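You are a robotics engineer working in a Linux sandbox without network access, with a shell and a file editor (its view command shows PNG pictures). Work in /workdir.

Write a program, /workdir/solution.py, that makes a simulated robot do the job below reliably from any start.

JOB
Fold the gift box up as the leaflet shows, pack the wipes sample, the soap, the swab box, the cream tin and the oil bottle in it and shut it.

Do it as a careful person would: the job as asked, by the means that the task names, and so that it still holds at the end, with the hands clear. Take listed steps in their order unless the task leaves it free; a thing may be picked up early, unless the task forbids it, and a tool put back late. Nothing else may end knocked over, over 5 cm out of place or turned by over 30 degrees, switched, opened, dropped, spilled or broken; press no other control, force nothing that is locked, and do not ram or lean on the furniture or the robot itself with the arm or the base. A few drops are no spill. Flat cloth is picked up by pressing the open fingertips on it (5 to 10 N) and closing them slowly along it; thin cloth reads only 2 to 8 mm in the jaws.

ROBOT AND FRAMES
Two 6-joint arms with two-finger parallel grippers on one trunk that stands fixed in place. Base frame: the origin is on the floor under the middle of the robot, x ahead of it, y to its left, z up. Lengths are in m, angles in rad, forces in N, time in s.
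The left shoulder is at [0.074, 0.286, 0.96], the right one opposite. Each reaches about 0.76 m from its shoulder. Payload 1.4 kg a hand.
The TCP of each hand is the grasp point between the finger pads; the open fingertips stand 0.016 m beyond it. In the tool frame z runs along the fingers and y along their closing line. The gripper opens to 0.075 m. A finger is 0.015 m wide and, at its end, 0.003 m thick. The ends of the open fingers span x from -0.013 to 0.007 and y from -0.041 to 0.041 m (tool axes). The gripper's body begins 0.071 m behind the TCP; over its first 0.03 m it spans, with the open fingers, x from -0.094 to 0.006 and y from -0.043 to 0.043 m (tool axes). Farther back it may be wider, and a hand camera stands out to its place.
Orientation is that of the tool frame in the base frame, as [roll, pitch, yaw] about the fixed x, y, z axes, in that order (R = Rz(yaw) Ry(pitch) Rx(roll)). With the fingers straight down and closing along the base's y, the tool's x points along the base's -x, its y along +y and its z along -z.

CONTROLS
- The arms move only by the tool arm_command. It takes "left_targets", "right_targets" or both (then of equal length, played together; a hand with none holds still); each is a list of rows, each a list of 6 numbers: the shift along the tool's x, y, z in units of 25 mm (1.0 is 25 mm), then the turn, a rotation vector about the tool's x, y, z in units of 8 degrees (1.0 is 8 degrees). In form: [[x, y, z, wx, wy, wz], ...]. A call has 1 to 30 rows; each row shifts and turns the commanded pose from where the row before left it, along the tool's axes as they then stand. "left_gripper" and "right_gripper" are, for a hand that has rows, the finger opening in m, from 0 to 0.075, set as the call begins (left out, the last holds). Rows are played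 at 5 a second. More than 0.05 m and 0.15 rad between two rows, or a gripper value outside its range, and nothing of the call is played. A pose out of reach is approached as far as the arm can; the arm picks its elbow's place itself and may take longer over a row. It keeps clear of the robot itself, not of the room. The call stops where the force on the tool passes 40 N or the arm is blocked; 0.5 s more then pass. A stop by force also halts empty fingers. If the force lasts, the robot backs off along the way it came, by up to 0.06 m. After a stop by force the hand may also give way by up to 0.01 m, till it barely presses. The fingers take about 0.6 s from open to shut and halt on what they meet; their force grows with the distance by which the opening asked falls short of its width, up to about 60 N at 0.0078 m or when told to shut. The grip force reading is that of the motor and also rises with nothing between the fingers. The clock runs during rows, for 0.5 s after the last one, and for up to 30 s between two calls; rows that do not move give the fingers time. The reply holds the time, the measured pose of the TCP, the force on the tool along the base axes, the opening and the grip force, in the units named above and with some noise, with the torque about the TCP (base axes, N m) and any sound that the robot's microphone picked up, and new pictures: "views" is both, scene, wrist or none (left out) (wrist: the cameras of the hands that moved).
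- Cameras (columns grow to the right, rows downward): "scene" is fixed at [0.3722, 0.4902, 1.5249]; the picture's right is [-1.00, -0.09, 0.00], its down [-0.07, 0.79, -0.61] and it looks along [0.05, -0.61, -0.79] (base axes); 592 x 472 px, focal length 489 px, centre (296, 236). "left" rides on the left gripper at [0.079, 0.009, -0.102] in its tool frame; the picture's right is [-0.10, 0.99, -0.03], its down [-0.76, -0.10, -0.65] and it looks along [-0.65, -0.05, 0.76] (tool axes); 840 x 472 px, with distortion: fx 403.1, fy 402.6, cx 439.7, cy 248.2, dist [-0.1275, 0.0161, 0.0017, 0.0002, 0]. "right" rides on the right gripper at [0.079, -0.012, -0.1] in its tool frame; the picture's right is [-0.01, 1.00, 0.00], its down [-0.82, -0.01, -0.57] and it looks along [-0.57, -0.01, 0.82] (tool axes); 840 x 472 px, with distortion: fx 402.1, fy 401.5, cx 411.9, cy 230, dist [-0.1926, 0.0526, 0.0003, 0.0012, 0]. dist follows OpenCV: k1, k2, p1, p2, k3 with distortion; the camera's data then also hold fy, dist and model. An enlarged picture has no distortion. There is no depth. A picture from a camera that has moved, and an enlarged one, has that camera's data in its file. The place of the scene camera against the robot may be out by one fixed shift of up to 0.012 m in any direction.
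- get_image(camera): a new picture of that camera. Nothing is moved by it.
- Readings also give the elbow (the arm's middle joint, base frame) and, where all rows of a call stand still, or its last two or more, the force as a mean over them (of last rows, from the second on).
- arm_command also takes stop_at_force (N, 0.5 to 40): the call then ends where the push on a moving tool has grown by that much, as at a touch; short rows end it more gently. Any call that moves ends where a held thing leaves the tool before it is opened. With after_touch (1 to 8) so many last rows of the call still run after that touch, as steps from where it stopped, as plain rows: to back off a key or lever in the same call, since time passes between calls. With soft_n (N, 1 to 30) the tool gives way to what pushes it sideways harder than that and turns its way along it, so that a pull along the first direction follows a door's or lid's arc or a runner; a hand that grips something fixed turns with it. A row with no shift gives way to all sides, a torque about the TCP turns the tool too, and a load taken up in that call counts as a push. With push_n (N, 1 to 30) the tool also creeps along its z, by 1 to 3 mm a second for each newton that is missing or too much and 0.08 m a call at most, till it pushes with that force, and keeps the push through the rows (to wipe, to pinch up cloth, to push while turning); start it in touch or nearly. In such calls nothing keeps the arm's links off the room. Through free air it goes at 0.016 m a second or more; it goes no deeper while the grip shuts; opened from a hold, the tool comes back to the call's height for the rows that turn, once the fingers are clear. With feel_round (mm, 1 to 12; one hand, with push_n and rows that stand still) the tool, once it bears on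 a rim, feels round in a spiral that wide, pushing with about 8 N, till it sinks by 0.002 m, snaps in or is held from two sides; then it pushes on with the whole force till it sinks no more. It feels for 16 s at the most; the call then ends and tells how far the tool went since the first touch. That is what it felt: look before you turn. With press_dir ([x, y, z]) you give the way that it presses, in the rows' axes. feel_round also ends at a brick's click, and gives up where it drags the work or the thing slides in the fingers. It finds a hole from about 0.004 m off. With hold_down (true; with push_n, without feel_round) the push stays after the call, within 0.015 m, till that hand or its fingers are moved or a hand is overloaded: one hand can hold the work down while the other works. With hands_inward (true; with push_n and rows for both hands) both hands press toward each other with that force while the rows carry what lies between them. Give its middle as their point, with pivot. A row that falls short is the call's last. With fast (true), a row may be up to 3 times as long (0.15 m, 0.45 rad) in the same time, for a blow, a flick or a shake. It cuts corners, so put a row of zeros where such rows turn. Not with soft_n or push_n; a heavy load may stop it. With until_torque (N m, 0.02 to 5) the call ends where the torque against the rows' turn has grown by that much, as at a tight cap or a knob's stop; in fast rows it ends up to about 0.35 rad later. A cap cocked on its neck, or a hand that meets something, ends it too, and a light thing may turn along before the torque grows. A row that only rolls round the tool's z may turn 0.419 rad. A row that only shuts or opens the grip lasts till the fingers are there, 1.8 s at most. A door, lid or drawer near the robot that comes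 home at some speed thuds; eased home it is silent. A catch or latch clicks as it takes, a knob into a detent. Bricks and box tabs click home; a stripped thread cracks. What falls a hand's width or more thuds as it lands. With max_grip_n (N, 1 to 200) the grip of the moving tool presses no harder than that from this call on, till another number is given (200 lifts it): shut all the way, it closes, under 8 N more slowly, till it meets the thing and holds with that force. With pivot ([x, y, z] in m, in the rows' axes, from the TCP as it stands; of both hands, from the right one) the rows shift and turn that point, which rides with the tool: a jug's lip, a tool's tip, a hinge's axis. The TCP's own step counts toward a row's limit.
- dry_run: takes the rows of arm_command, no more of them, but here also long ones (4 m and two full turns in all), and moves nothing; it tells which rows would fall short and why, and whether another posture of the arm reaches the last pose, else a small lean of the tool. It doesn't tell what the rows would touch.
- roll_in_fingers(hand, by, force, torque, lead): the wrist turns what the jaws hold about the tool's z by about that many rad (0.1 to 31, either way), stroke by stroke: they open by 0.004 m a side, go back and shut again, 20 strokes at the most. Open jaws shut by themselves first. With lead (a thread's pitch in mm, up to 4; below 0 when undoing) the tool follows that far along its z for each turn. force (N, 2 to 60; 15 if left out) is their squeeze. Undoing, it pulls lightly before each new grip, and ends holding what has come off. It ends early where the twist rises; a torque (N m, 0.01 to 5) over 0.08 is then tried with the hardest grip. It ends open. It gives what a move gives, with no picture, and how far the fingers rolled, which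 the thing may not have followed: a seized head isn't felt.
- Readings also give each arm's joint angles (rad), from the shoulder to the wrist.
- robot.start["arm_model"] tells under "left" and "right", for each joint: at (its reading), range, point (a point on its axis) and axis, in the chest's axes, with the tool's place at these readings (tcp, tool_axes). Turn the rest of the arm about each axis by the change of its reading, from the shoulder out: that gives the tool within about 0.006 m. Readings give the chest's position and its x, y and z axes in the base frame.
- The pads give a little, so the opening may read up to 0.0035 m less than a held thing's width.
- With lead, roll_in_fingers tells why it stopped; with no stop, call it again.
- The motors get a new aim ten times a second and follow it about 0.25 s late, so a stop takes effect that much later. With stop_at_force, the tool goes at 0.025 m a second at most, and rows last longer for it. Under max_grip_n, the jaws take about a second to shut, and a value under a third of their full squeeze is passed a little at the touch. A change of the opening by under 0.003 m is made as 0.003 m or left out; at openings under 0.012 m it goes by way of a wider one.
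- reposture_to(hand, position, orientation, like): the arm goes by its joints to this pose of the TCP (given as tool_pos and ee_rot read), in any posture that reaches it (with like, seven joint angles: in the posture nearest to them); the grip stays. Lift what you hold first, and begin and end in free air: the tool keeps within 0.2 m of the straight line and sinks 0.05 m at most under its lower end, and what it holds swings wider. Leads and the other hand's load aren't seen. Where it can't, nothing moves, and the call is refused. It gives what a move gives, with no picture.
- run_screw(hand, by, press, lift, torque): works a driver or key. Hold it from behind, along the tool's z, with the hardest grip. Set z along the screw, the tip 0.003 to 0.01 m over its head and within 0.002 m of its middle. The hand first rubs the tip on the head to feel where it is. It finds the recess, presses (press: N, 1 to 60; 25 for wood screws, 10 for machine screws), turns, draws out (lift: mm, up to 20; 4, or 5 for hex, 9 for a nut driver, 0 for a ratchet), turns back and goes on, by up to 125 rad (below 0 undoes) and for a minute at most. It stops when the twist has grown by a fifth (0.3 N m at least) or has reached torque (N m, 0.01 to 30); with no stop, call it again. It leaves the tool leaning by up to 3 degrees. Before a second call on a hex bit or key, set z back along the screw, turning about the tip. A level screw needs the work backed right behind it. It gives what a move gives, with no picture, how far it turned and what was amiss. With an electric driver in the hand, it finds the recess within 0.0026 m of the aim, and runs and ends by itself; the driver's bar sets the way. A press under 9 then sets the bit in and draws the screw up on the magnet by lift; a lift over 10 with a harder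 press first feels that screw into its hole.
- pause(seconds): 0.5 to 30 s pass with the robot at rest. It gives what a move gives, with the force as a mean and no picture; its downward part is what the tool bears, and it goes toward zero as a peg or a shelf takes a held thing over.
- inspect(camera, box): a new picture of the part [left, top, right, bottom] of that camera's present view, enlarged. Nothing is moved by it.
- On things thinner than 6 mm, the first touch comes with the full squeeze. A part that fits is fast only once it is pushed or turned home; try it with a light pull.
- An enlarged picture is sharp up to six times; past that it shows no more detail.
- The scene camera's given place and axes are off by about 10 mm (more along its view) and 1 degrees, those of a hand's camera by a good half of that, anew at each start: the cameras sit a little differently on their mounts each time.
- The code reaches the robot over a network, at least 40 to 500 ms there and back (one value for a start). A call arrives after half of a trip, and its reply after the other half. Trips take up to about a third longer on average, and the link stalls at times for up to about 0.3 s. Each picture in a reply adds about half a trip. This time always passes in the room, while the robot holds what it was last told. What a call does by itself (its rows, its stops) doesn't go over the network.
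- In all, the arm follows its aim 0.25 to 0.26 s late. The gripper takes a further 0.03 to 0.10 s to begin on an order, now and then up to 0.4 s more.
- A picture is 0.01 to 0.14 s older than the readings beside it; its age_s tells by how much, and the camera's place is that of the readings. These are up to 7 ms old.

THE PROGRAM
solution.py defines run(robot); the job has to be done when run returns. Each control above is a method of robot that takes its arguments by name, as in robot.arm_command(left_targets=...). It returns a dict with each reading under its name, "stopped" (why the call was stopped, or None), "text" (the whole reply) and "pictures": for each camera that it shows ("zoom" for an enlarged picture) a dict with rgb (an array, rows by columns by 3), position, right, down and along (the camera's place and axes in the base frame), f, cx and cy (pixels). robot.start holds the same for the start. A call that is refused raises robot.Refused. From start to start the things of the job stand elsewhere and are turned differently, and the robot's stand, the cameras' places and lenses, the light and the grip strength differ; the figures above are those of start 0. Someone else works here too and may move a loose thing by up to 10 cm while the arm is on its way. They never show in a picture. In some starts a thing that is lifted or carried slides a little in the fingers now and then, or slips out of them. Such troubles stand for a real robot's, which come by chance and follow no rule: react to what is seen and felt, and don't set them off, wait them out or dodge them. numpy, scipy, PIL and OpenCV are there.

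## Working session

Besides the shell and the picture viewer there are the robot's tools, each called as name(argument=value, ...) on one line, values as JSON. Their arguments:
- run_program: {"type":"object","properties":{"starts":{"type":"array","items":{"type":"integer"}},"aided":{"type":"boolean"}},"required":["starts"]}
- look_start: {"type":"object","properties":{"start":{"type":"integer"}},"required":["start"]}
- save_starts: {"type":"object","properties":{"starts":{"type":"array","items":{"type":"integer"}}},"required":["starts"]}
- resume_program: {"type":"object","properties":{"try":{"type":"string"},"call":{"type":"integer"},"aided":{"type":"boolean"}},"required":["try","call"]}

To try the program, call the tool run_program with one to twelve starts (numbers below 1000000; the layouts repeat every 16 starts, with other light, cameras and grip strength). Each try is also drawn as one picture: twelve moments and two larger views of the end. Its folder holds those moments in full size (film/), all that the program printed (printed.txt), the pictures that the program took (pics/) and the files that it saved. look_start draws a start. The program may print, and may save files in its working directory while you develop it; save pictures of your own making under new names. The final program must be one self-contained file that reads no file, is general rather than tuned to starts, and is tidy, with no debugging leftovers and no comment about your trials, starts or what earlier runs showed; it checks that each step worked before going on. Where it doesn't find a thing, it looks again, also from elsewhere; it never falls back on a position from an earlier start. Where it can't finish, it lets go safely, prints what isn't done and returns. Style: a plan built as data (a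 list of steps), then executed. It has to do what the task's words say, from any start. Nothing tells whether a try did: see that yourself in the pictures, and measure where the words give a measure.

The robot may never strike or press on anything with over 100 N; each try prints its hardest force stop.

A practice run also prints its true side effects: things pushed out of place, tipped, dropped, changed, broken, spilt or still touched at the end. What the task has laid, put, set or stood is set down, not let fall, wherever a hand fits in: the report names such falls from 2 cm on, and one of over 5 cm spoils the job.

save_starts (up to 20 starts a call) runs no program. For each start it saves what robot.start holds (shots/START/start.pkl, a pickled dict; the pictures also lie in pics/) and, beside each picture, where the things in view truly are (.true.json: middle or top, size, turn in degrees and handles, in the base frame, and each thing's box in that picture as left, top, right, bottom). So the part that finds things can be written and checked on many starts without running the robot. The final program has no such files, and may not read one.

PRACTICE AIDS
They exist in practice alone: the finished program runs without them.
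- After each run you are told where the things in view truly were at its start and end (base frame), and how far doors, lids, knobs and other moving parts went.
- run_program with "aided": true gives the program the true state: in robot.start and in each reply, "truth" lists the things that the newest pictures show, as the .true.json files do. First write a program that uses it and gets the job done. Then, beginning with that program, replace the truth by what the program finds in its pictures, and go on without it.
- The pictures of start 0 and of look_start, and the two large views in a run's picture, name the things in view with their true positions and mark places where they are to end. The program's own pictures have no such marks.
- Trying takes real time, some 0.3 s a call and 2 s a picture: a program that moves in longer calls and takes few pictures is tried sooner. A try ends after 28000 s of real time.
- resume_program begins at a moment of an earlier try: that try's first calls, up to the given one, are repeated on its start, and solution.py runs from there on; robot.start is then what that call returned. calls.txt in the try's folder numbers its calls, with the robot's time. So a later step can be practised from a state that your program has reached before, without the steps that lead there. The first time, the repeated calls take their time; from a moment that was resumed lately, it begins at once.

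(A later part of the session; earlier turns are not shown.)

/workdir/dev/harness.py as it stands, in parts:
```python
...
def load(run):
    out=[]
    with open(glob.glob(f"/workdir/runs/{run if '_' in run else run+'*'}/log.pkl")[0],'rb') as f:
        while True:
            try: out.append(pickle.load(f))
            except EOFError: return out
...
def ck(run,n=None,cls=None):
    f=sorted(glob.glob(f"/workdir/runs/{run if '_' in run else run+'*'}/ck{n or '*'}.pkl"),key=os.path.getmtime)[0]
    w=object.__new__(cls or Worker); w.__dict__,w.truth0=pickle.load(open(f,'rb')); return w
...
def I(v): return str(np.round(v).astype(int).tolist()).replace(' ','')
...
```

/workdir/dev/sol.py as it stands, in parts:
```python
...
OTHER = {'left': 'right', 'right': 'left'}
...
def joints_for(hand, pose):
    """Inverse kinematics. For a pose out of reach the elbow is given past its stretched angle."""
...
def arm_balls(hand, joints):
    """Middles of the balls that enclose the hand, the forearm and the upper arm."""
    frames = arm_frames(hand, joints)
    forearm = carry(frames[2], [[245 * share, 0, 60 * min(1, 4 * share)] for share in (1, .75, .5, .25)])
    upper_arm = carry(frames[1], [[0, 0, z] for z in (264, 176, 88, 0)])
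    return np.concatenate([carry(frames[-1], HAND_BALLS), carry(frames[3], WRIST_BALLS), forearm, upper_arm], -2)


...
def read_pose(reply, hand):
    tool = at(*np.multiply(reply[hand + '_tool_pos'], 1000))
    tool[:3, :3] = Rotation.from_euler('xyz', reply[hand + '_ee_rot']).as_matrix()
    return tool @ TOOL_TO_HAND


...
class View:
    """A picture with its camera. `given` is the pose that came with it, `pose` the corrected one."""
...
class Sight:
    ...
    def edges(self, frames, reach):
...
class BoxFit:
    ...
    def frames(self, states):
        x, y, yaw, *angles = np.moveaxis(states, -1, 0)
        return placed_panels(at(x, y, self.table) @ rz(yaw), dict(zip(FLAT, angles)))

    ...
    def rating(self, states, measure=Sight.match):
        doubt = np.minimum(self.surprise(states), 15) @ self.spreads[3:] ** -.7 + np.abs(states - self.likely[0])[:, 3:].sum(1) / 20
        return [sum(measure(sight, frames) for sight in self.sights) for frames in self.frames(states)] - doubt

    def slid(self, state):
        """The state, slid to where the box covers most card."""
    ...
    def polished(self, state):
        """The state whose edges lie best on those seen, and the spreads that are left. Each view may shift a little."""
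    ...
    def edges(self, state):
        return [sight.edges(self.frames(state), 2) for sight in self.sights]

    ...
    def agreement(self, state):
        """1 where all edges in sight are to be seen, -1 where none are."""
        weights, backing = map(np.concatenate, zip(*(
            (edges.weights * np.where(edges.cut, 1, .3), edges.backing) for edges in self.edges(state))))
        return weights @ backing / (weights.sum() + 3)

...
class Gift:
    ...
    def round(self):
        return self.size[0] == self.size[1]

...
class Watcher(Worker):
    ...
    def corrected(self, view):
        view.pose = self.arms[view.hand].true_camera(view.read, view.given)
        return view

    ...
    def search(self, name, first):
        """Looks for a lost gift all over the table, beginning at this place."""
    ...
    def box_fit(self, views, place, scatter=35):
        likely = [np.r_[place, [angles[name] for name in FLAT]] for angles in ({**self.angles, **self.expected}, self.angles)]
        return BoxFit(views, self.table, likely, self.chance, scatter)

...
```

```bash
cd /workdir && cat src/ef_track.py src/eg_gifts.py src/g_job.py
```

```text
# ---------------------------------------------------------------- the folded box in pictures
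# A state of the box is its x, y and yaw, then the angles of its panels.

def make_edges():
    """Points along the cut edges and creases: their panel, the panel beyond or else -1, their place and outward normal."""
    columns = []
    for i, (name, panel) in enumerate(PANELS.items()):
        points, normals = along_edges(panel.outline, 9, 2.5)
        beyond = np.full(len(points), -1)
        for j, (key, other) in enumerate(PANELS.items()):
            if other.parent == name or key == panel.parent:
                beyond[((points + normals + [0, 0, 1]) @ bounds(other.outline).T < 0).all(1)] = j
        points[(points[:, 1] < -157) & (np.abs(np.abs(points[:, 0]) - 67) < 17), 1] = BLANK[:, 1].min()
        columns.append([column[beyond < i] for column in (np.full(len(points), i), beyond, points, normals)])
    return [np.concatenate(column) for column in zip(*columns)]


EDGE_PANELS, EDGE_BEYOND, EDGE_POINTS, EDGE_NORMALS = make_edges()


def edge_points(frames):
    own = frames[..., EDGE_PANELS, :3, :]
    return own[..., 0] * EDGE_POINTS[:, :1] + own[..., 1] * EDGE_POINTS[:, 1:2] + own[..., 3]


@dataclass
class Edges:
    """The edge points in sight. `clarity` tells how clear an edge shows at each of some `steps` across it from the `pixels`."""
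    chosen: np.ndarray
    pixels: np.ndarray
    steps: np.ndarray
    weights: np.ndarray
    clarity: np.ndarray

    @property
    def cut(self):
        return EDGE_BEYOND[self.chosen] < 0

    @property
    def backing(self):
        return np.clip(self.clarity.max(1) / .35 - 1.1, -1, 1)


class Sight:
    """Compares a view with the box, wherever its panels are placed."""

    def __init__(self, view, probes):
        self.view, self.eye, self.shift = view, view.pose[:3, 3], np.zeros(2)
        self.image = np.dstack([card_level(view), view.brightness()])
        votes = np.clip(sample(cv2.blur(self.image[..., 0], (3, 3)), view.project(probes)) / .08, -1, 1)
        shown = ~np.isnan(votes) & ~behind_robot(view, probes)
        self.probes, self.votes = self.eye + 9 * (probes[shown] - self.eye), votes[shown]

    def overlap(self, frames):
        return self.votes @ behind_panels(self.eye, self.probes, frames)

    def edges(self, frames, reach):
        points = edge_points(frames)
        chosen = np.flatnonzero(~behind_panels(self.eye, points, frames) & ~behind_robot(self.view, points))
        points, own, cut = points[chosen], frames[EDGE_PANELS[chosen], :3], EDGE_BEYOND[chosen] < 0
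        normals = (own[..., :3] * EDGE_NORMALS[chosen, None]).sum(2)
        ups, distances = np.array([own[..., 2], frames[EDGE_BEYOND[chosen], :3, 2] * ~cut[:, None]]), norm(self.eye - points)
        facing = ((self.eye - points) * ups).sum(2) / distances
        rounding = facing[0] * facing[1] < 0
        face_shown = np.clip((np.abs(facing[0]) - .07) / .1, ~cut, 1)
        cut_shown = np.clip(((self.eye - points) * normals).sum(1) / distances / .3 - 1, 0, cut)
        points = points + HALF_BOARD * (np.sign(facing)[..., None] * ups).sum(0) * np.where(cut, 1, .8 * ~rounding)[:, None]
        pixels, ahead = self.view.project(np.array([points, points + np.cross(ups[0], normals)]))
        lengths, scales = norm(ahead - pixels), self.view.focal[0] / distances
        out = (ahead - pixels)[:, ::-1] * [-1, 1] * (np.sign(facing[0]) / lengths)[:, None]
        pixels, steps = pixels + self.shift + out * (HALF_BOARD * scales * rounding)[:, None], out * np.maximum(.7 * scales, 1)[:, None]
        card, light = sample(self.image, pixels[:, None] + steps[:, None] * np.arange(-reach - 2, reach + 3)[:, None]).T
        drop, change = card[:-4] + card[1:-3] - card[3:-1] - card[4:], np.abs(light[1:-3] - light[3:-1])
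        on_card = np.clip(np.minimum(card[:-4], card[4:]) / .1, 0, 1)
        clarity = (np.maximum(drop, drop * (face_shown - 1)) / .5 + np.minimum(change / .25, .8) * on_card * (1 - .5 * cut_shown)).T
        weights = np.minimum(lengths, 1.3) * np.maximum(face_shown, .6 * cut_shown)
        good = ~np.isnan(clarity).any(1) & ((ups[0] * ups[1]).sum(1) < cos(25))
        return Edges(*(column[good] for column in (chosen, pixels, steps, weights, clarity)))

    def match(self, frames):
        """Grows with the card that is covered and the edges that are met, each once; edges that are missing lower it."""
        edges = self.edges(frames, 2)
        gains = edges.weights * edges.backing
        patches = np.int32(np.abs(edges.pixels + edges.steps * (edges.clarity.argmax(1)[:, None] - 2)) // 12 @ [1, 100])
        return (.3 * self.overlap(frames) + np.minimum(np.bincount(patches, np.maximum(gains, 0)), 1).sum()
                + np.minimum(gains, 0) @ np.where(edges.cut, 1, .3))


SHIFTS = np.pad(sorted(product((0, -1, 1), (0, -1, 1), (0, -.4, .4)), key=norm), ((0, 0), (0, len(FLAT))))
KIN = np.array([[any(hangs_on(name, root) and hangs_on(other, root) for root in FLAT) for name in FLAT] for other in FLAT])


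class BoxFit:
    """Seeks the state of the box that agrees with some views, beginning at likely ones, of which the first is the likeliest."""

    def __init__(self, views, table, likely, chance, scatter=35):
        self.table, self.likely = table, np.array(likely)
        self.worked = np.ptp(self.likely, axis=0)[3:] > 0
        self.spreads = np.r_[20, 20, 10, np.select([self.worked, KIN @ self.worked], [6, 2.5], .8)]
        probes = chance.normal(chance.choice(edge_points(self.frames(self.likely)).reshape(-1, 3), 2500), scatter)
        self.sights = [Sight(view, probes) for view in views]

    def frames(self, states):
        x, y, yaw, *angles = np.moveaxis(states, -1, 0)
        return placed_panels(at(x, y, self.table) @ rz(yaw), dict(zip(FLAT, angles)))

    def surprise(self, states):
        return np.abs(states - np.clip(states, self.likely.min(0), self.likely.max(0)))[..., 3:]

    def rating(self, states, measure=Sight.match):
        doubt = np.minimum(self.surprise(states), 15) @ self.spreads[3:] ** -.7 + np.abs(states - self.likely[0])[:, 3:].sum(1) / 20
        return [sum(measure(sight, frames) for sight in self.sights) for frames in self.frames(states)] - doubt

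    def slid(self, state):
        """The state, slid to where the box covers most card."""
        for step in (24, 8, 3):
            for _ in range(8):
                best = self.rating(state + step * SHIFTS, Sight.overlap).argmax()
                state = state + step * SHIFTS[best]
                if not best:
                    break
        return state

    def swung(self, state, index):
        """The state with one of its angles at its best."""
        states = np.tile(state, (47, 1))
        states[:, index] = (state[index] + 2) % 3 - 2 + 3 * np.arange(len(states))
        return states[self.rating(states).argmax()]

    def polished(self, state):
        """The state whose edges lie best on those seen, and the spreads that are left. Each view may shift a little."""
        start, count, views = state, len(state), len(self.sights)
        stiffness = np.r_[self.spreads + np.r_[0, 0, 0, self.surprise(state) / 4], [2.5] * 2 * views] ** -2.
        for sight in self.sights:
            sight.shift = np.zeros(2)
        for reach in (8, 5, 3):
            frames = self.frames(state + .1 * np.eye(count + 1, count, -1))
            points, across, columns = edge_points(frames), np.arange(-reach, reach + 1), []
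            for sight, own in zip(self.sights, np.eye(views)):
                edges = sight.edges(frames[0], reach)
                peak = (edges.clarity * (1 - .4 * (across / reach) ** 2)).argmax(1)
                around = edges.clarity ** 2 * (np.abs(across - across[peak, None]) < 2) + 1e-9
                out = edges.steps / norm(edges.steps)[:, None] ** 2
                moved = (sight.view.project(points[:, edges.chosen]) * out).sum(-1)
                columns.append((np.c_[np.nan_to_num(10 * (moved[1:] - moved[0]).T), np.kron(own, out)], around @ across / around.sum(1),
                                edges.weights * np.clip(edges.clarity.max(1) - .3, 0, .7)))
            rows, offsets, weights = map(np.concatenate, zip(*columns))
            change, back = np.zeros(len(stiffness)), np.concatenate([start - state, *(-sight.shift for sight in self.sights)])
            for scale in reach / np.arange(1, 5):
                weighted = rows.T * weights / (1 + ((offsets - rows @ change) / scale) ** 2) / 3
                covariance = inv(weighted @ rows + np.diag(stiffness))
                change = covariance @ (weighted @ offsets + stiffness * back)
            state = state + change[:count]
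            for sight, shift in zip(self.sights, change[count:].reshape(-1, 2)):
                sight.shift += shift
        return state, np.sqrt(np.diag(covariance)[:count])

    def edges(self, state):
        return [sight.edges(self.frames(state), 2) for sight in self.sights]

    def doubtful(self, state):
        """The panels whose cut edges are partly not to be seen where they should be."""
        balance = sum(np.bincount(EDGE_PANELS[edges.chosen], edges.weights * edges.cut * (edges.backing - .3), len(PANELS))
                      for edges in self.edges(state))
        return [name for name, value in zip(PANELS, balance) if value < -2]

    def agreement(self, state):
        """1 where all edges in sight are to be seen, -1 where none are."""
        weights, backing = map(np.concatenate, zip(*(
            (edges.weights * np.where(edges.cut, 1, .3), edges.backing) for edges in self.edges(state))))
        return weights @ backing / (weights.sum() + 3)

    def settled(self, state):
        """The rating, the state and its spreads, once no panel swings to a better angle."""
        state, spreads = self.polished(self.slid(state))
        for _ in range(3):
            former, doubtful = state, self.doubtful(state)
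            for i, name in enumerate(FLAT):
                if self.worked[i] or any(hangs_on(other, name) for other in doubtful):
                    state = self.swung(state, 3 + i)
            state, spreads = self.polished(self.slid(state) if np.abs(state - former).max() > 10 else state)
            if np.abs(state - former).max() < 3:
                break
        return self.rating(state[None])[0], state, spreads

    def best(self):
        """How well the best state agrees with the views, that state, and whether all in it is plain to see and no surprise."""
        _, state, _ = max(map(self.settled, np.unique(self.likely, axis=0)), key=lambda found: found[0])
        state, spreads = self.polished(state)
        return self.agreement(state), state, self.surprise(state).max() < 9 and not self.doubtful(state) and min(spreads[3:][self.worked], default=0) < 3

    def roughly(self):
        """The place, far around the likely ones and at any yaw, where the box covers most card."""
        moves = np.pad(list(product(range(-160, 161, 40), range(-160, 161, 40), range(-180, 180, 20))), ((0, 0), (0, len(FLAT))))
        states = self.likely.mean(0) + moves
        states = np.array([self.slid(state) for state in states[np.argsort(-self.rating(states, Sight.overlap))[:10]]])
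        return states[self.rating(states, Sight.overlap).argmax(), :3]
# ---------------------------------------------------------------- the gifts

@dataclass
class Gift:
    """`slot` is its x, y and yaw in the box, `brim` the height of its outline, `tint` its colour or None for white."""
    size: tuple
    brim: float
    slot: tuple
    tint: tuple
    outline: np.ndarray = None

    def __post_init__(self):
        if self.outline is None:
            self.outline = mirrored([(1, -1), (1, 1)]) * self.size[:2] / 2

    @property
    def points(self):
        return np.array([(x, y, z) for z in (0, self.size[2]) for x, y in self.outline])

    @property
    def round(self):
        return self.size[0] == self.size[1]

    def gap(self, points):
        """How far these points, given in its own frame, are from it."""
        return norm(np.maximum(np.abs(points) - np.multiply(self.size, [.5, .5, 1]), 0))


GIFTS = {
    'wipes sample': Gift((72, 52, 22), 14, (-77, 3, 90), (-.05, .39)),
    'soap': Gift((60, 40, 20), 19, (-11, -23, 0), (.055, .38)),
    'swab box': Gift((70, 34, 18), 17, (-4, 30, 0), (-.2, -.15)),
    'cream tin': Gift((48, 48, 18), 18, (72, 27, 90), None, rz(np.arange(0, 360, 20))[:, :2, 0] * 22),
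    'oil bottle': Gift((76, 34, 18), 14, (66, -25, 0), (.29, .34), mirrored([(17, -38), (17, 22), (8, 24), (8, 38)])[::-1, ::-1]),
}
TABLE_TINT = np.float32([.05, .1, 0])


def gift_votes(gift, seen, cell):
    """For the tints on a grid: up to 1 where they look like the gift, down to -1 where they do not."""
    tint, light = np.nan_to_num(seen[..., :2]), np.nan_to_num(seen[..., 2], nan=9)
    surroundings = cv2.morphologyEx(light, cv2.MORPH_OPEN, np.ones((int(30 / cell) * 2 + 1,) * 2))
    votes = white = np.clip(np.minimum((.11 - norm(tint)) / .04, (light - surroundings - .14) / .08), -1, 1)
    if gift.tint:
        along, across = np.moveaxis(tint @ rz(atan2(*gift.tint[::-1]))[:2, :2], -1, 0)
        votes = np.clip(np.minimum((along / norm(gift.tint) - .5) / .2, 1.1) - (across / .1) ** 2, -1, 1)
        votes = np.where(cv2.dilate(np.uint8(votes > .5), disc(16 / cell)), np.maximum(votes, white), votes)
    votes = cv2.morphologyEx(np.where(light < 9, votes, -1), cv2.MORPH_CLOSE, disc(5 / cell))
    return np.where(light < 9, votes, np.nan)


def spot_gift(gift, images, table, grid, yaws, hidden, taken):
    """The place on the grid where the (view, tints) best show the gift, and how well they do."""
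    points, cell = np.dstack([grid, np.full(grid.shape[:2], table + 12)]), grid[1, 0, 0] - grid[0, 0, 0]
    votes, edges, weights = 0, 0, .03
    for view, image in images:
        foot, top = (from_above(view, image, table + z, grid) for z in (4, gift.brim))
        vote = np.min([gift_votes(gift, seen, cell) for seen in ([foot, top] if gift.tint else [top])], 0)
        shown = ~np.isnan(vote)
        shown[shown] = ~hidden(view, points[shown])
        distance = norm(points - view.pose[:3, 3])
        weight = shown * ((view.pose[2, 3] - table) / distance) ** 3 * np.minimum(view.focal[0] / distance, 1.5)
        votes, edges, weights = votes + np.nan_to_num(vote) * weight, edges + edges_of(top, .045) * weight, weights + weight
    free = ~taken[cells_of(grid)]
    return best_match(np.where(free, votes / weights, -1), free * edges / weights, grid, gift.outline, [0] if gift.round else yaws, 8)


def grid_round(place, reach, cell):
    steps = np.arange(-reach, reach + 1, cell)
    return place[:2] + np.stack(np.meshgrid(steps, steps, indexing='ij'), -1)
# ---------------------------------------------------------------- the worker

PARKED = {'left': np.array([60., 5, 5, 80, 0, 0]), 'right': np.array([-60., 5, 5, 80, 0, 0])}
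LADEN_HAND = np.r_[hand_points(75), [[0, -38, 0], [0, 0, 0], [0, 38, 0]]]


class Worker:
    """Knows where things are, and moves the arms among them."""

    def __init__(self, robot):
        self.driver = Driver(robot)
        self.arms = {hand: Arm(hand) for hand in HANDS}
        self.trims = {hand: np.zeros(3) for hand in HANDS}
        self.chance = np.random.default_rng(0)
        self.table = 740.
        self.place = None
        self.angles = dict(FLAT)
        self.expected = {}
        self.gifts = {}
        self.fixed = empty_map()
        self.support = empty_map()

    @property
    def box(self):
        return self.on_table(self.place)

    def on_table(self, places):
        return at(places[..., 0], places[..., 1], self.table) @ rz(places[..., 2])

    def gift_points(self, name):
        return carry(self.on_table(self.gifts[name]), GIFTS[name].points)

    def in_box(self, name):
        return name in self.gifts and (np.abs(carry(inv(self.box), self.gift_points(name))[:, :2]) < [118, 66]).all()

    def loose_gifts(self):
        return [name for name in self.gifts if not self.in_box(name)]

    def move_box(self, place):
        """Notes a new place for the box and what is in it."""
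        for name in list(filter(self.in_box, self.gifts)):
            self.gifts[name] = place_of(self.on_table(place) @ inv(self.box) @ self.on_table(self.gifts[name]))
        self.place = place

    def gift_heights(self, names):
        heights = empty_map()
        for name in names:
            stamp(heights, self.gift_points(name)[:len(GIFTS[name].outline)], GIFTS[name].size[2])
        return heights

    def relief(self, but=None):
        heights = np.maximum(self.fixed, self.gift_heights(self.gifts.keys() - {but}))
        if self.place is not None:
            points = carry(self.box, np.r_[box_points(self.angles), box_points({**self.angles, **self.expected})])
            raised = empty_map()
            np.maximum.at(raised, cells_of(points), points[:, 2] - self.table - 2 * HALF_BOARD)
            heights = np.maximum(heights, cv2.morphologyEx(raised, cv2.MORPH_CLOSE, np.ones((5, 5))))
        return Relief(self.table, heights)

    def room_for(self, hand, joints, other_joints, relief):
        """The least gap between the arm and the room, the trunk or the other arm."""
        arm, balls = self.arms[hand], arm_balls(hand, joints)
        hull = carry(arm.mount() @ hand_pose(hand, joints + arm.errors[:6]), LADEN_HAND)
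        return np.min([relief.gap(hull).min(-1) - 8, hull[..., 2].min(-1) - self.table,
                       relief.gap(balls[..., OF_FOREARM, :]).min(-1) - 45, trunk_room(balls) - 5,
                       arms_apart(balls, arm_balls(OTHER[hand], other_joints)) - 15], 0)

    def route(self, hand, goal):
        """Joint angles along a free way to the goal."""
        start, other, relief = self.driver.joints(hand), self.driver.joints(OTHER[hand]), self.relief()
        ends, shares = np.array([start, goal]), np.linspace(0, 1, 13)[1:, None]
        end_room, end_tips = self.room_for(hand, ends, other, relief), hand_pose(hand, ends)[:, :3, 3]
        via, found = ends.mean(0), []
        for count, spread in ((1, 0), (60, 12), (200, 30), (100, 8)):
            vias = via + self.chance.normal(0, spread, (count, 1, 6))
            vias = vias[(joint_room(vias[:, 0]) > 2) | (count == 1)]
            ways = np.concatenate([start + (vias - start) * shares, vias + (goal - vias) * shares], 1)
            from_ends = norm(hand_pose(hand, ways)[..., None, :3, 3] - end_tips)
            wanted = np.minimum((end_room - 3 + from_ends / 4).min(-1), 30)
            lack = np.maximum(wanted - self.room_for(hand, ways, other, relief), 0).sum(1)
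            found += zip(20 * lack + norm(np.diff(ways, axis=1)).sum(1), lack, vias[:, 0], ways)
            _, least, via, way = min(found, key=lambda entry: entry[0])
            if least == 0:
                break
        return way

    def rows_along(self, hand, way):
        """Rows that follow the joint angles in strides as long as allowed."""
        way = np.r_[[self.driver.joints(hand)], way]
        fine = np.array([np.interp(np.linspace(0, 1, 241), np.linspace(0, 1, len(way)), joint) for joint in way.T]).T
        poses = hand_pose(hand, fine)
        steps = to_vector(inv(poses[:-1]) @ poses[1:])
        effort = np.r_[0, np.maximum(norm(steps[:, :3]) / 36, norm(steps[:, 3:]) / 7).cumsum()]
        marks = np.linspace(0, effort[-1], int(effort[-1]) + 2)[1:-1]
        return self.driver.rows_through(hand, [*poses[np.searchsorted(effort, marks)], poses[-1]], 46, 8.5)

    def travel(self, hand, goal, opening=75):
        self.driver.play({hand: self.rows_along(hand, self.route(hand, goal))}, **grip_of(hand, opening))
        self.driver.anchor(hand)
        self.trims[hand] = np.zeros(3)

    def park(self, *hands):
        for hand in hands or HANDS:
            if np.abs(self.driver.joints(hand) - PARKED[hand]).max() > 1:
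                self.travel(hand, PARKED[hand])

    def rows_of(self, move, frame):
        keys = [key.placed(at(*self.trims[move.hand]) @ frame) for key in move.keys]
        poses = [self.arms[move.hand].command(key.pose, key.force, key.moment) for key in keys]
        return self.driver.rows_through(move.hand, poses, move.stride, move.swing)

    def tips(self, hand):
        return self.arms[hand].true_pose(self.driver.read(hand))[:3, 3]

    def miss(self, move, frame):
        return (frame @ move.keys[-1].pose)[:3, 3] - self.tips(move.hand)

    def close_in(self, move, frame):
        """Trims the commands till the hand truly stands at the last key."""
        for _ in range(4):
            if norm(self.miss(move, frame)) > 1.5:
                self.trims[move.hand] = np.clip(self.trims[move.hand] + .8 * self.miss(move, frame), -12, 12)
                self.driver.play({move.hand: self.rows_of(replace(move, keys=move.keys[-1:] * 3), frame)})

    def do(self, move, frame):
        if move.unless and move.unless(self):
            return
        if move.arrive:
            self.travel(move.hand, self.arms[move.hand].joints(frame @ move.keys[0].pose), move.opening)
        else:
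            paths = {part.hand: self.rows_of(part, frame) for part in (move, move.together) if part}
            self.driver.play(paths, move.wait, move.loosely, move.snaps, **grip_of(move.hand, move.opening, move.squeeze))
        if move.holds and not move.holds[0] < self.driver.opening(move.hand) < move.holds[1]:
            raise Mishap('the fingers do not hold what they should')
        if move.check and not move.check(self):
            raise Mishap('the card does not give way')
        if move.exactly:
            self.close_in(move, frame)
        if move.locates:
            across = (frame @ move.keys[-1].pose)[:3, 0] * [1, 1, 0]
            self.move_box(self.place - across * (self.miss(move, frame) @ across))

    def make_way(self, moves, frame):
        """Takes the other arm out of the way of the hand that moves first."""
        hand = moves[0].hand
        poses = frame @ np.array([key.pose for move in moves if move.hand == hand for key in move.keys])
        other = arm_balls(OTHER[hand], self.driver.joints(OTHER[hand]))
        if arms_apart(arm_balls(hand, self.arms[hand].joints(poses)), other).min() < 60 or (
                other[0, 2] < self.table + 190 and all(move.hand == hand for move in moves)):
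            self.park(OTHER[hand])

    def perform(self, moves, frame):
        self.make_way(moves, frame)
        for move in moves:
            self.do(move, frame)

    def persist(self, deed):
        """Tries a few times what the job cannot go on without."""
        for _ in range(3):
            try:
                return deed()
            except Mishap as mishap:
                print(f'  trouble: {mishap}')
                self.let_go()
        raise Lost('the trouble does not go away')

    def let_go(self):
        """Takes the load off each hand that is low, opens it a little and draws it out along its fingers."""
        for hand in HANDS:
            pose = self.driver.read(hand)
            if pose[2, 3] < self.table + 120:
                pose = at(z=14 * (self.driver.opening(hand) < .8)) @ pose
                with suppress(Mishap):
                    self.driver.play({hand: self.driver.rows_through(hand, [pose], 10)})
                joints = np.clip(joints_for(hand, at(z=[0, 0, 10, 30]) @ pose @ at(z=[0, 0, 35, 60])), *(JOINT_RANGE * .99))
                with suppress(Mishap):
                    self.driver.play({hand: self.driver.rows_through(hand, hand_pose(hand, joints), 15)},
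                                     **grip_of(hand, self.driver.opening(hand) + 16))
```

```bash
cd /workdir && cat dev/harness.py dev/full.py dev/giftshow.py dev/trackshow.py; ls runs/082_start36 | head -30
```

```text
import sys,pickle,glob,time,os
sys.path.insert(0,'/workdir/dev')
import sol
from sol import *
np.set_printoptions(precision=1,suppress=True,linewidth=170)
TRUE={n:'gift box '+{'flap':'lid flap','left wing':'left lid wing','right wing':'right lid wing'}.get(n,n) for n in FLAT}
SH={n:''.join(w[0] for w in n.split()) if ' ' in n else n for n in FLAT}
def P(*a):
    with open('out.txt','a') as f: print(*a,file=f)
def load(run):
    out=[]
    with open(glob.glob(f"/workdir/runs/{run if '_' in run else run+'*'}/log.pkl")[0],'rb') as f:
        while True:
            try: out.append(pickle.load(f))
            except EOFError: return out
def tr(d):
    s=' '.join(f"{SH[k]}={d[v]['now']:.0f}" for k,v in TRUE.items() if v in d and abs(d[v]['now'])>1.5); b=d.get('gift box')
    return (f"box {np.round(np.array(b['centre'])*1000).astype(int)} {b['yaw']:.0f} "+(f"tilt {b['tilt']} " if b['tilt'] else '') if b else '')+s
class Tap:
    def __init__(s,robot,n=0):
        s.r=robot; s.start=robot.start; s.Refused=robot.Refused; s.n=n; s.truth={}; s.note('start',{},robot.start)
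    def note(s,name,kw,r):
        if 'heard' in r: P('  heard',r['heard'])
        for t in r.get('truth') or []: s.truth[t['name']]=dict(t,_n=s.n)
        with open('log.pkl','ab') as f: pickle.dump(dict(n=s.n,name=name,kw=kw,r=dict(r,pictures={k:dict(p,rgb=cv2.imencode('.jpg',np.uint8(p['rgb']))[1]) for k,p in (r.get('pictures') or {}).items()})),f)
    def __getattr__(s,name):
        if name.startswith('__'): raise AttributeError(name)
        def f(**kw):
            r=getattr(s.r,name)(**kw); s.n+=1; s.note(name,kw,r); return r
        return f
def save(w,tag='',quiet=False):
    t=w.driver.robot; w.driver.robot=None; w.driver.reply=dict(w.driver.reply)
    pickle.dump((w.__dict__,t.truth),open(f'ck{t.n}.pkl','wb')); w.driver.robot=t
    if not quiet: P('ck',t.n,tag,'t',w.driver.reply['clock'])
def ck(run,n=None,cls=None):
    f=sorted(glob.glob(f"/workdir/runs/{run if '_' in run else run+'*'}/ck{n or '*'}.pkl"),key=os.path.getmtime)[0]
    w=object.__new__(cls or Worker); w.__dict__,w.truth0=pickle.load(open(f,'rb')); return w
def restore(robot,run,n,cls=None):
    w=ck(run,n,cls); w.driver.robot=Tap(robot,n); w.driver.robot.truth={**w.truth0,**({} if hasattr(type(robot),'mock') else w.driver.robot.truth)}; return w

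def true_place(T):
    b=T['gift box']; c=np.array(b['centre'])*1000; yaw=b['yaw']
    v=[]
    for k in ('front wall','back wall','left side','right side'):
        t=T.get(TRUE[k])
        if t and t.get('_n')==b.get('_n'):
            d=np.array(t['pivot'])*1000-c; h=PANELS[k].hinge; v.append((wrap(atan2(d[1],d[0])-atan2(h[1],h[0])-yaw),norm(np.array(h))**2))
    if v: yaw+=np.clip(sum(a*b for a,b in v)/(sum(b for a,b in v)+80**2),-.5,.5)
    return at(c[0],c[1],0)@rz(yaw)

def _get(v): return dict(v.__dict__,rgb=cv2.imencode('.png',v.rgb,[cv2.IMWRITE_PNG_COMPRESSION,1])[1])
def _set(v,d): v.__dict__.update(d); v.other_arm=np.r_[[v.other_arm[2]]*6,v.other_arm] if d.get('other_arm') is not None and len(v.other_arm)==19 else d.get('other_arm'); v.rgb=v.rgb if v.rgb.ndim==3 else cv2.imdecode(v.rgb,1)
View.__getstate__,View.__setstate__=_get,_set
def short(A,B={}): return ' '.join(f'{SH[k]}={v:.0f}' for k,v in A.items() if abs(v-B.get(k,0))>2.5)
def I(v): return str(np.round(v).astype(int).tolist()).replace(' ','')
class Dev(Planner):
    """aided: the box comes from the truth. lines: S step, T trouble, rest indented"""
    aided=True; shots=(); i=0
    def true_state(s):
        T=s.driver.robot.truth
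        if not hasattr(s,'fix'): s.fix=at(*s.place[:2])@rz(s.place[2])@inv(true_place(T))
        return place_of(s.fix@true_place(T)),{k:T[v]['now'] if v in T else 0 for k,v in TRUE.items()}
    def zoom(s,pts=None):
        v=s.scene0; u=v.project(carry(s.box,box_points(s.angles) if pts is None else pts)); lo,hi=u.min(0)-14,u.max(0)+14
        with suppress(s.driver.robot.Refused): s.driver.robot.inspect(camera='scene',box=[int(max(0,lo[0])),int(max(0,lo[1])),int(min(v.rgb.shape[1],hi[0])),int(min(v.rgb.shape[0],hi[1]))])
    def survey(s):
        s.scene0=View(s.driver.robot.start['pictures']['scene']); super().survey()
        P('S survey',I(s.place),round(s.table,1),len(s.sightings),len(s.gifts))
        if s.driver.robot.truth: s.true_state()
        save(s); s.views=s.sightings=[]
    def track(s,views):
        T=s.driver.robot.truth; rec=dict(n=s.driver.robot.n,views=views,table=s.table,place=s.place,angles=dict(s.angles),expected=dict(s.expected),gifts=dict(s.gifts))
        out=A,ag,sure=super().track(views); rec['found']=s.place,A; e=''
        if T:
            p,B=rec['true']=s.true_state(); rec['stale']=[n for n in FLAT if T.get(TRUE[n],{}).get('_n',-1)<rec['n']-2]; rec['tilt']=T['gift box']['tilt']
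            e=f"err {I(wrap(s.place-p))} {short({k:A[k]-B[k] for k in A if abs(A[k]-B[k])>4})}"
        P('  look',rec['n'],len(views),f'{ag:.2f}','' if sure else 'UNSURE',e)
        with open('looks.pkl','ab') as f: pickle.dump(rec,f)
        return out
    def confirm_box(s,hand):
        p=s.place; super().confirm_box(hand); P('  hover',np.round(s.place-p,1))
    def confirm(s,name,hand):
        try: super().confirm(name,hand)
        finally:
            t=s.driver.robot.truth.get(name)
            if t: P('  gift',name,I(s.gifts.get(name,[0])),'true',I(place_of(s.fix@at(*np.array(t['centre'][:2])*1000)@rz(t['yaw']))),t['tilt'],t['foot_top_z'])
    def say(s,hand,tag='',key=None):
        d=s.driver; r=d.reply; H=inv(s.box)@s.arms[hand].true_pose(d.read(hand)); F=-s.box[:3,:3].T@r.get(hand+'_mean force',r[hand+'_ft_force'])
        e=f"d{I(H[:3,3]-key.pose[:3,3])} {norm(to_vector(inv(H)@key.pose)[3:]):.0f}deg"; T=d.robot.truth; ch=[]
        if T:
            now={k:T[v]['now'] for k,v in TRUE.items() if v in T}; last=getattr(s,'_last',{}); b=T['gift box']; now['box']=(*np.round(np.array(b['centre'])*1000).astype(int).tolist(),int(b['yaw']),b['tilt'])
            ch=[k for k in now if k not in last or np.abs(np.subtract(now[k],last[k])).max()>1.1]; s._last={**last,**{k:now[k] for k in ch}}
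        P(' ',d.robot.n,tag,hand[0],e,'F'+I(F),f"o{d.opening(hand):.1f} g{r[hand+'_grip_force']:.0f}",*[f"{SH[k]}={now[k]:.0f}" if k!='box' else I(now[k]) for k in ch if last])
    def do(s,m,frame):
        s.i+=1
        if m.unless and m.unless(s): return
        try: super().do(m,frame)
        finally:
            for p in (m,m.together):
                if p and not m.arrive: s.say(p.hand,s.i,p.keys[-1].placed(inv(s.box)@frame))
        if s.i in s.shots: s.zoom()
    def make_way(s,moves,frame):
        s.i=-1; k=moves[1 if len(moves)>1 and moves[1].hand==moves[0].hand else 0].keys[-1]
        P('  way',moves[0].hand,I(k.pose[:3,3]),'z',I(k.pose[:3,2]*10),'y',I(k.pose[:3,1]*10),'q',I(s.arms[moves[0].hand].joints(frame@k.pose))); super().make_way(moves,frame)
    def slide_for(s,*a):
        t=time.time(); m,way=super().slide_for(*a); P('M slide',m[0].hand,I(s.place),'->',I(place_of(way[-1])),f'{time.time()-t:.0f}s'); return m,way
    def put_aside(s,name,k,**kw):
        a=s.gifts[name]; super().put_aside(name,k,**kw); P('M aside',name,I(a),I(s.gifts[name]))
    def attempt(s,step):
        A=dict(s.angles); n=s.driver.robot.n; super().attempt(step); save(s,quiet=True)
        P(f"S {n}-{s.driver.robot.n} {SH.get(step.part,step.part)} {step.what.split()[0]} {I(s.place)} {short(s.angles,A)}{'' if step.done(s) else ' FAILED'}")
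def _print(*a):
    if a[0].startswith('  '): P('T',*a)
sol.print=_print
def resume(robot,run,n,cls=Dev):
    w=restore(robot,run,n,cls); w._last={}; w.views=w.sightings=[]; return w
def plan_of(w):
    if not hasattr(w,'sides'): w.sides=order_of_sides(w)
    return make_plan(*w.sides)
def go(w,first=0,last=None):
    t=time.time(); plan=plan_of(w)[first:last]
    try: execute(w,plan)
    except Lost as e: P('T lost',e)
    w.park(); P('S end',[p.part for p in plan[:1]],'clock',w.driver.reply['clock'],'real',round(time.time()-t),'cpu',round(time.process_time()),'MB',__import__('resource').getrusage(0).ru_maxrss//1000)
SP=(0,180)
def resume_any(robot,cks):
    """cks: {run: n}; picks the one whose box is where robot.start shows it"""
    r=robot.start; T={t['name']:t for t in r['truth']}
    def off(run):
        U=ck(run,cks[run],Dev).truth0
        return norm(np.subtract(U['gift box']['centre'],T['gift box']['centre']))
    run=min(cks,key=off); w=resume(robot,run,cks[run]); w.cramped=False; w.__dict__.setdefault('trims',{h:np.zeros(3) for h in HANDS}); return w
import sys; sys.path.insert(0,'/workdir/dev')
from harness import *
def run(robot):
    w=Dev(Tap(robot)); w.persist(w.survey); go(w)
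"""giftshow RUN:name:k ... k-th confirm of that gift -> /tmp/a.png (green truth, red found)"""
import sys; sys.path.insert(0,'/workdir/dev')
from harness import *
def confirms(run):
    """(name, call, worker at that time, view, true place)"""
    L=load(run); lines=open(f'/workdir/runs/{run}/out.txt').read().split('\n'); cks=sorted(int(re.search(r'ck(\d+)',f)[1]) for f in glob.glob(f'/workdir/runs/{run}/ck*.pkl'))
    n=0
    for l in lines:
        m=re.match(r'\s+(?:look )?(\d+) ',l)
        if m: n=int(m[1])
        m=re.match(r'\s+gift (.*?) \[.*true (\[.*?\])',l)
        if m:
            e=next(e for e in L if e['n']>n and e['name']=='get_image'); n=e['n']; h=e['kw']['camera']
            w=ck(run,max(c for c in cks if c<n),Dev); r=L[n-1-L[0]['n']]['r']; p=e['r']['pictures'][h]
            v=w.corrected(View(dict(p,rgb=cv2.imdecode(p['rgb'],1)),h,read_pose(r,h),r[h+'_opening']*1000,arm_balls(OTHER[h],joints_for(OTHER[h],read_pose(r,OTHER[h])))))
            yield m[1],n,w,v,np.array(eval(m[2]),float)
if __name__=='__main__':
    ims=[]
    for a in sys.argv[1:]:
        run,name,k=a.split(':'); name,n,w,v,t=[c for c in confirms(run) if c[0].startswith(name)][int(k)]
        im=np.uint8(v.rgb)[...,::-1].copy(); old=w.gifts.get(name,t); ok=w.seek(name,[w.tinted(v)],old,130,-1); print(a,n,I(old),I(w.gifts[name]),I(t),I(v.pose[:3,3]))
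        for p,c in ((t,(0,255,0)),(w.gifts[name],(0,0,255))):
            u=v.project(carry(w.on_table(p),GIFTS[name].points)).reshape(2,-1,2)
            if np.isfinite(u).all(): cv2.polylines(im,np.int32(u),True,c,1)
        ims.append(cv2.resize(im,None,fx=.75,fy=.75,interpolation=cv2.INTER_AREA))
    ims+=[ims[0]*0]*(len(ims)%2); cv2.imwrite('/tmp/a.png',np.vstack([np.hstack(ims[i:i+2]) for i in range(0,len(ims),2)]))
from trackeval import *
rows=[]
for arg in sys.argv[1:]:
    run,i=arg.split(':'); r=list(recs(run.replace('_','_start')))[int(i)]
    for q in pickle.load(open('/tmp/track.pkl','rb')):
        if q['run']==run.replace('_','_start') and q['i']==int(i)-1: r['angles']=dict(zip(FLAT,q['s'][3:]))
    F,s,sp=fit(r); T=near(F,st(*r['true']))
    row=[]
    for g in F.sights[-2:]:
        u=g.view.project(edge_points(F.frames(T))); u=np.clip(u[~np.isnan(u[:,0])],0,[839,471]); c=(u.min(0)+u.max(0))/2; k=480/(np.ptp(u,axis=0).max()+30)
        M=np.array([[k,0,240-k*c[0]],[0,k,200-k*c[1]]])
        for S in (s,T):
            im=cv2.warpAffine(g.view.rgb[...,::-1],M,(480,400)); e=g.edges(F.frames(S),2)
            for a,x in zip(e.pixels,e.clarity.max(1)): cv2.circle(im,tuple(np.int32(M@[*a,1])),1,(0,255,0) if x>.4 else (255,0,0),-1)
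            row.append(im)
    rows.append(np.hstack(row))
cv2.imwrite('/tmp/a.png',np.vstack(rows))
calls.txt
ck1008.pkl
ck1027.pkl
ck140.pkl
ck161.pkl
ck184.pkl
ck205.pkl
ck228.pkl
ck251.pkl
ck277.pkl
ck303.pkl
ck337.pkl
ck371.pkl
ck411.pkl
ck430.pkl
ck470.pkl
ck505.pkl
ck524.pkl
ck583.pkl
ck613.pkl
ck628.pkl
ck655.pkl
ck680.pkl
ck717.pkl
ck773.pkl
ck837.pkl
ck854.pkl
ck870.pkl
ck886.pkl
ck91.pkl
```

```bash
cd /workdir && cat > dev/hovershow.py <<'E'
"""hovershow RUN:call ... the hover picture at that get_image call -> /tmp/a.png"""
import sys; sys.path.insert(0,'/workdir/dev')
from harness import *
def hover_at(run,n,L=None):
    L=L or load(run); cks=sorted(int(re.search(r'ck(\d+)',f)[1]) for f in glob.glob(f'/workdir/runs/{run}/ck*.pkl'))
    e=L[n-L[0]['n']]; h=e['kw']['camera']; w=ck(run,max(c for c in cks if c<n),Dev); r=L[n-1-L[0]['n']]['r']; p=e['r']['pictures'][h]
    v=w.corrected(View(dict(p,rgb=cv2.imdecode(p['rgb'],1)),h,read_pose(r,h),r[h+'_opening']*1000,arm_balls(OTHER[h],joints_for(OTHER[h],read_pose(r,OTHER[h])))))
    return w,v
if __name__=='__main__':
    ims=[]
    for a in sys.argv[1:]:
        run,n=a.split(':'); w,v=hover_at(run,int(n))
        fit=w.box_fit([v],w.place); fit.spreads[:3]=4,4,.7
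        sl=fit.slid(fit.likely[0]); states=np.array([fit.polished(s)[0] for s in (sl,fit.likely[0])])
        print(a,'slid',I(sl[:3]-w.place),[(np.round(s[:3]-w.place,1),round(r,1),round(fit.agreement(s),2)) for s,r in zip(states,fit.rating(states))])
        im=np.uint8(v.rgb)[...,::-1].copy()
        for s,c in zip(states,((0,0,255),(0,255,0))):
            for u in fit.sights[0].edges(fit.frames(s),2).pixels: cv2.circle(im,tuple(np.int32(u)),2,c,-1)
        ims.append(cv2.resize(im,None,fx=.75,fy=.75,interpolation=cv2.INTER_AREA))
    ims+=[ims[0]*0]*(len(ims)%2); cv2.imwrite('/tmp/a.png',np.vstack([np.hstack(ims[i:i+2]) for i in range(0,len(ims),2)]))
E
grep -n "get_image" runs/082_start36/calls.txt | awk -F: '$1>930' | head -12; grep -B6 -A3 "has been moved" runs/082_start45/out.txt | head -30; grep -B4 -A3 "has been moved" runs/082_start36/out.txt | head -24
```

```text
935:935 2275.1 s get_image
936:936 2275.4 s get_image
939:939 2284.0 s get_image
948:948 2300.5 s get_image
949:949 2300.8 s get_image
954:954 2310.9 s get_image
961:961 2323.6 s get_image
962:962 2323.9 s get_image
965:965 2329.9 s get_image
972:972 2341.0 s get_image
973:973 2341.3 s get_image
976:976 2347.0 s get_image
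  921 1 l d[1,0,2] 0deg F[-1,0,0] o30.2 g0
  922 2 l d[0,0,2] 0deg F[0,0,0] o9.1 g28 [473,262,751,132,0]
  923 3 l d[-3,-4,1] 1deg F[-1,0,-1] o9.1 g28 bw=44 [420,183,751,162,0]
  924 4 l d[1,1,-2] 0deg F[0,0,0] o29.9 g0 wt=84
  look 930 2 0.79  err [1,2,0] 
  way right [0,259,77] z [3,7,7] y [-10,2,2] q [47,7,70,-37,3,-106]
T   trouble: the box has been moved
  look 943 2 0.70 UNSURE err [5,-3,0] 
  look 949 4 0.72  err [3,0,0] 
S 915-949 lid shut [408,180,162]  FAILED
  942 3 l d[-2,-4,1] 1deg F[-1,1,0] o9.0 g24 [340,155,748,177,0]
  943 4 l d[2,0,-2] 0deg F[0,0,0] o30.0 g0
  look 949 2 0.82  err [1,0,0] 
  way right [0,263,69] z [0,7,7] y [10,0,0] q [13,21,41,10,42,21]
T   trouble: the box has been moved
  look 962 2 0.83  err [0,0,0] 
S 936-962 lid shut [337,154,177]  FAILED
  way right [0,263,70] z [0,7,7] y [10,0,0] q [13,21,41,11,42,21]
T   trouble: the box has been moved
  look 973 2 0.79  err [2,-1,0] lid=4
S 962-973 lid shut [339,153,177]  FAILED
  way right [0,263,70] z [0,7,7] y [10,0,0] q [13,21,40,11,42,20]
T   trouble: the box has been moved
  look 984 2 0.79  err [2,-3,0] lid=5
S 973-984 lid shut [338,152,176]  FAILED
  way right [0,262,71] z [0,7,7] y [10,0,0] q [13,21,41,11,42,21]
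T   trouble: the box has been moved
  look 997 2 0.81  err [3,-1,0] lid=4
S 984-997 lid shut [339,154,177]  FAILED
  way right [0,263,69] z [0,7,7] y [10,0,0] q [13,21,41,11,42,21]
T   trouble: the box has been moved
  look 1008 2 0.71  err [2,-1,0] lid=5
S 997-1008 lid shut [339,153,177]  FAILED
  way right [0,262,70] z [0,7,7] y [10,0,0] q [13,21,40,11,42,21]
```

```bash
cd /workdir && grep "get_image" runs/082_start45/calls.txt | awk '$1>928' | head -5;  python dev/hovershow.py 082_start36:954 082_start36:965 082_start36:976 082_start45:$(grep "get_image" runs/082_start45/calls.txt | awk '$1>930{print $1; exit}')
```

```text
929 2611.7 s get_image
930 2612.6 s get_image
935 2624.3 s get_image
942 2641.4 s get_image
943 2642.1 s get_image
082_start36:954 slid [-187,-144,38] [(array([-187.6, -142.1,   38.4]), np.float64(456.0), np.float64(0.4)), (array([-0., -0.,  0.]), np.float64(393.5), np.float64(0.13))]
082_start36:965 slid [-80,-56,13] [(array([-79.5, -58.5,  12.8]), np.float64(271.4), np.float64(0.43)), (array([-0. , -0.2,  0. ]), np.float64(262.7), np.float64(0.35))]
082_start36:976 slid [-107,-48,3] [(array([-107. ,  -49.9,    3.1]), np.float64(274.2), np.float64(0.39)), (array([-0. , -0.5,  0. ]), np.float64(271.6), np.float64(0.42))]
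082_start45:935 slid [-27,-96,38] [(array([-26.4, -93.1,  38.3]), np.float64(412.4), np.float64(0.63)), (array([ 1.4,  1.3, -0.1]), np.float64(252.9), np.float64(-0.84))]
```

View /tmp/a.png

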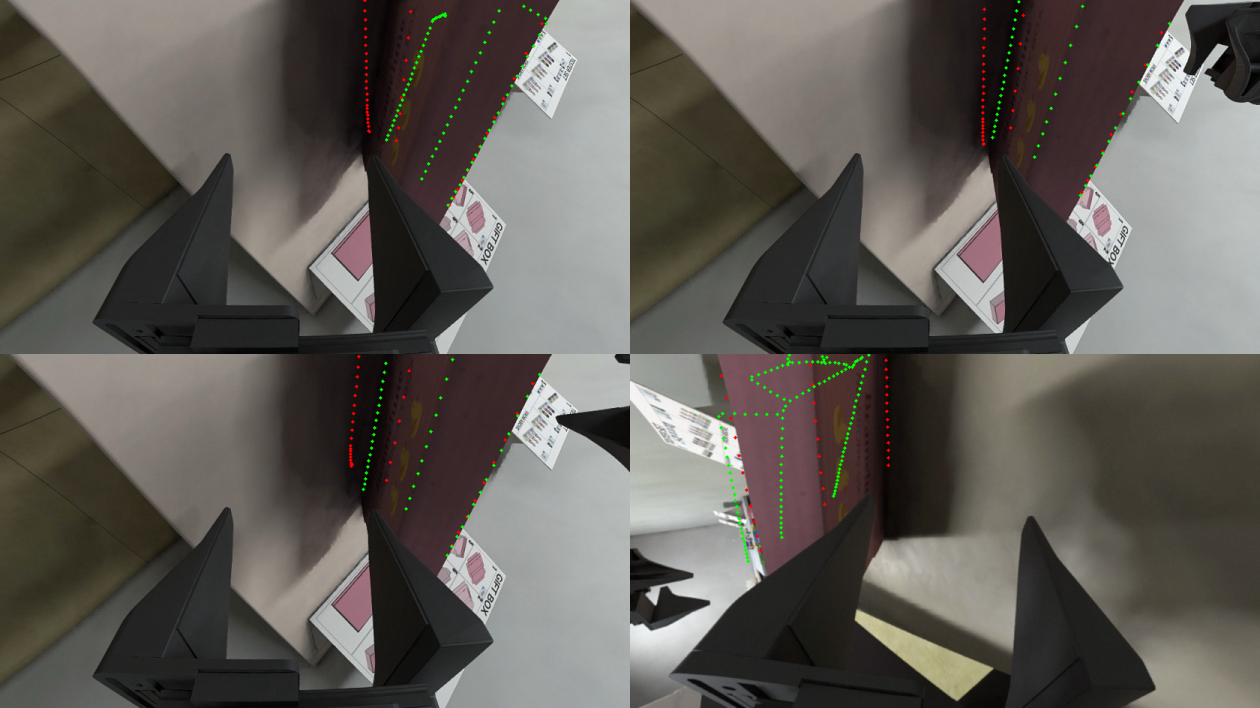

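```bash
cd /workdir && python dev/giftshow.py 082_start73:cream:0 082_start73:cream:1 082_start73:cream:2 082_start73:cream:3; grep "^S\|^M\|^T" runs/082_start73/out.txt | cut -c1-130 | head -70
```

```text
S survey [229,371,117] 738.2 17 5
M slide left [229,371,117] -> [269,331,117] 10s
M aside oil bottle [329,141,123] [348,596,-92]
M aside wipes sample [471,243,-81] [517,230,86]
M aside swab box [429,178,-45] [520,123,-126]
T   trouble: the cream tin is not where it was
S 90-146 ls bend [228,371,117]  FAILED
M slide left [228,371,117] -> [268,331,117] 4s
T   trouble: the cream tin is not where it was
S 146-175 ls bend [228,370,117]  FAILED
M slide left [228,370,117] -> [268,330,117] 4s
T   trouble: the cream tin is not where it was
S 175-204 ls bend [228,370,117]  FAILED
M slide left [228,370,117] -> [268,330,117] 5s
T   trouble: the cream tin is not where it was
S 204-232 ls bend [228,372,117] flap=129 FAILED
M slide left [228,372,117] -> [268,332,117] 6s
T   trouble: the cream tin is not where it was
S 232-257 ls bend [227,371,117] flap=138 FAILED
M slide left [227,371,117] -> [267,331,117] 4s
T   trouble: the cream tin is not where it was
S 257-283 ls bend [228,370,117]  FAILED
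M slide left [228,370,117] -> [268,330,117] 5s
T   trouble: the cream tin is not where it was
S 283-309 ls bend [228,371,117]  FAILED
M slide left [228,371,117] -> [268,331,117] 5s
T   trouble: the cream tin is not where it was
S 309-343 ls bend [228,371,117]  FAILED
M slide left [228,371,117] -> [268,331,117] 4s
T   trouble: the cream tin is not where it was
S 343-371 ls bend [227,371,117]  FAILED
M slide left [227,371,117] -> [267,331,117] 4s
T   trouble: the cream tin is not where it was
S 371-397 ls bend [229,372,117]  FAILED
T lost the step does not work
S end ['left side'] clock 770.8 real 625 cpu 131 MB 304Traceback (most recent call last):
  File "/workdir/dev/giftshow.py", line 20, in <module>
    run,name,k=a.split(':'); name,n,w,v,t=[c for c in confirms(run) if c[0].startswith(name)][int(k)]
                                                      ~~~~~~~~^^^^^
  File "/workdir/dev/giftshow.py", line 14, in confirms
    w=ck(run,max(c for c in cks if c<n),Dev); r=L[n-1-L[0]['n']]['r']; p=e['r']['pictures'][h]
             ~~~^^^^^^^^^^^^^^^^^^^^^^^
ValueError: max() iterable argument is empty
```

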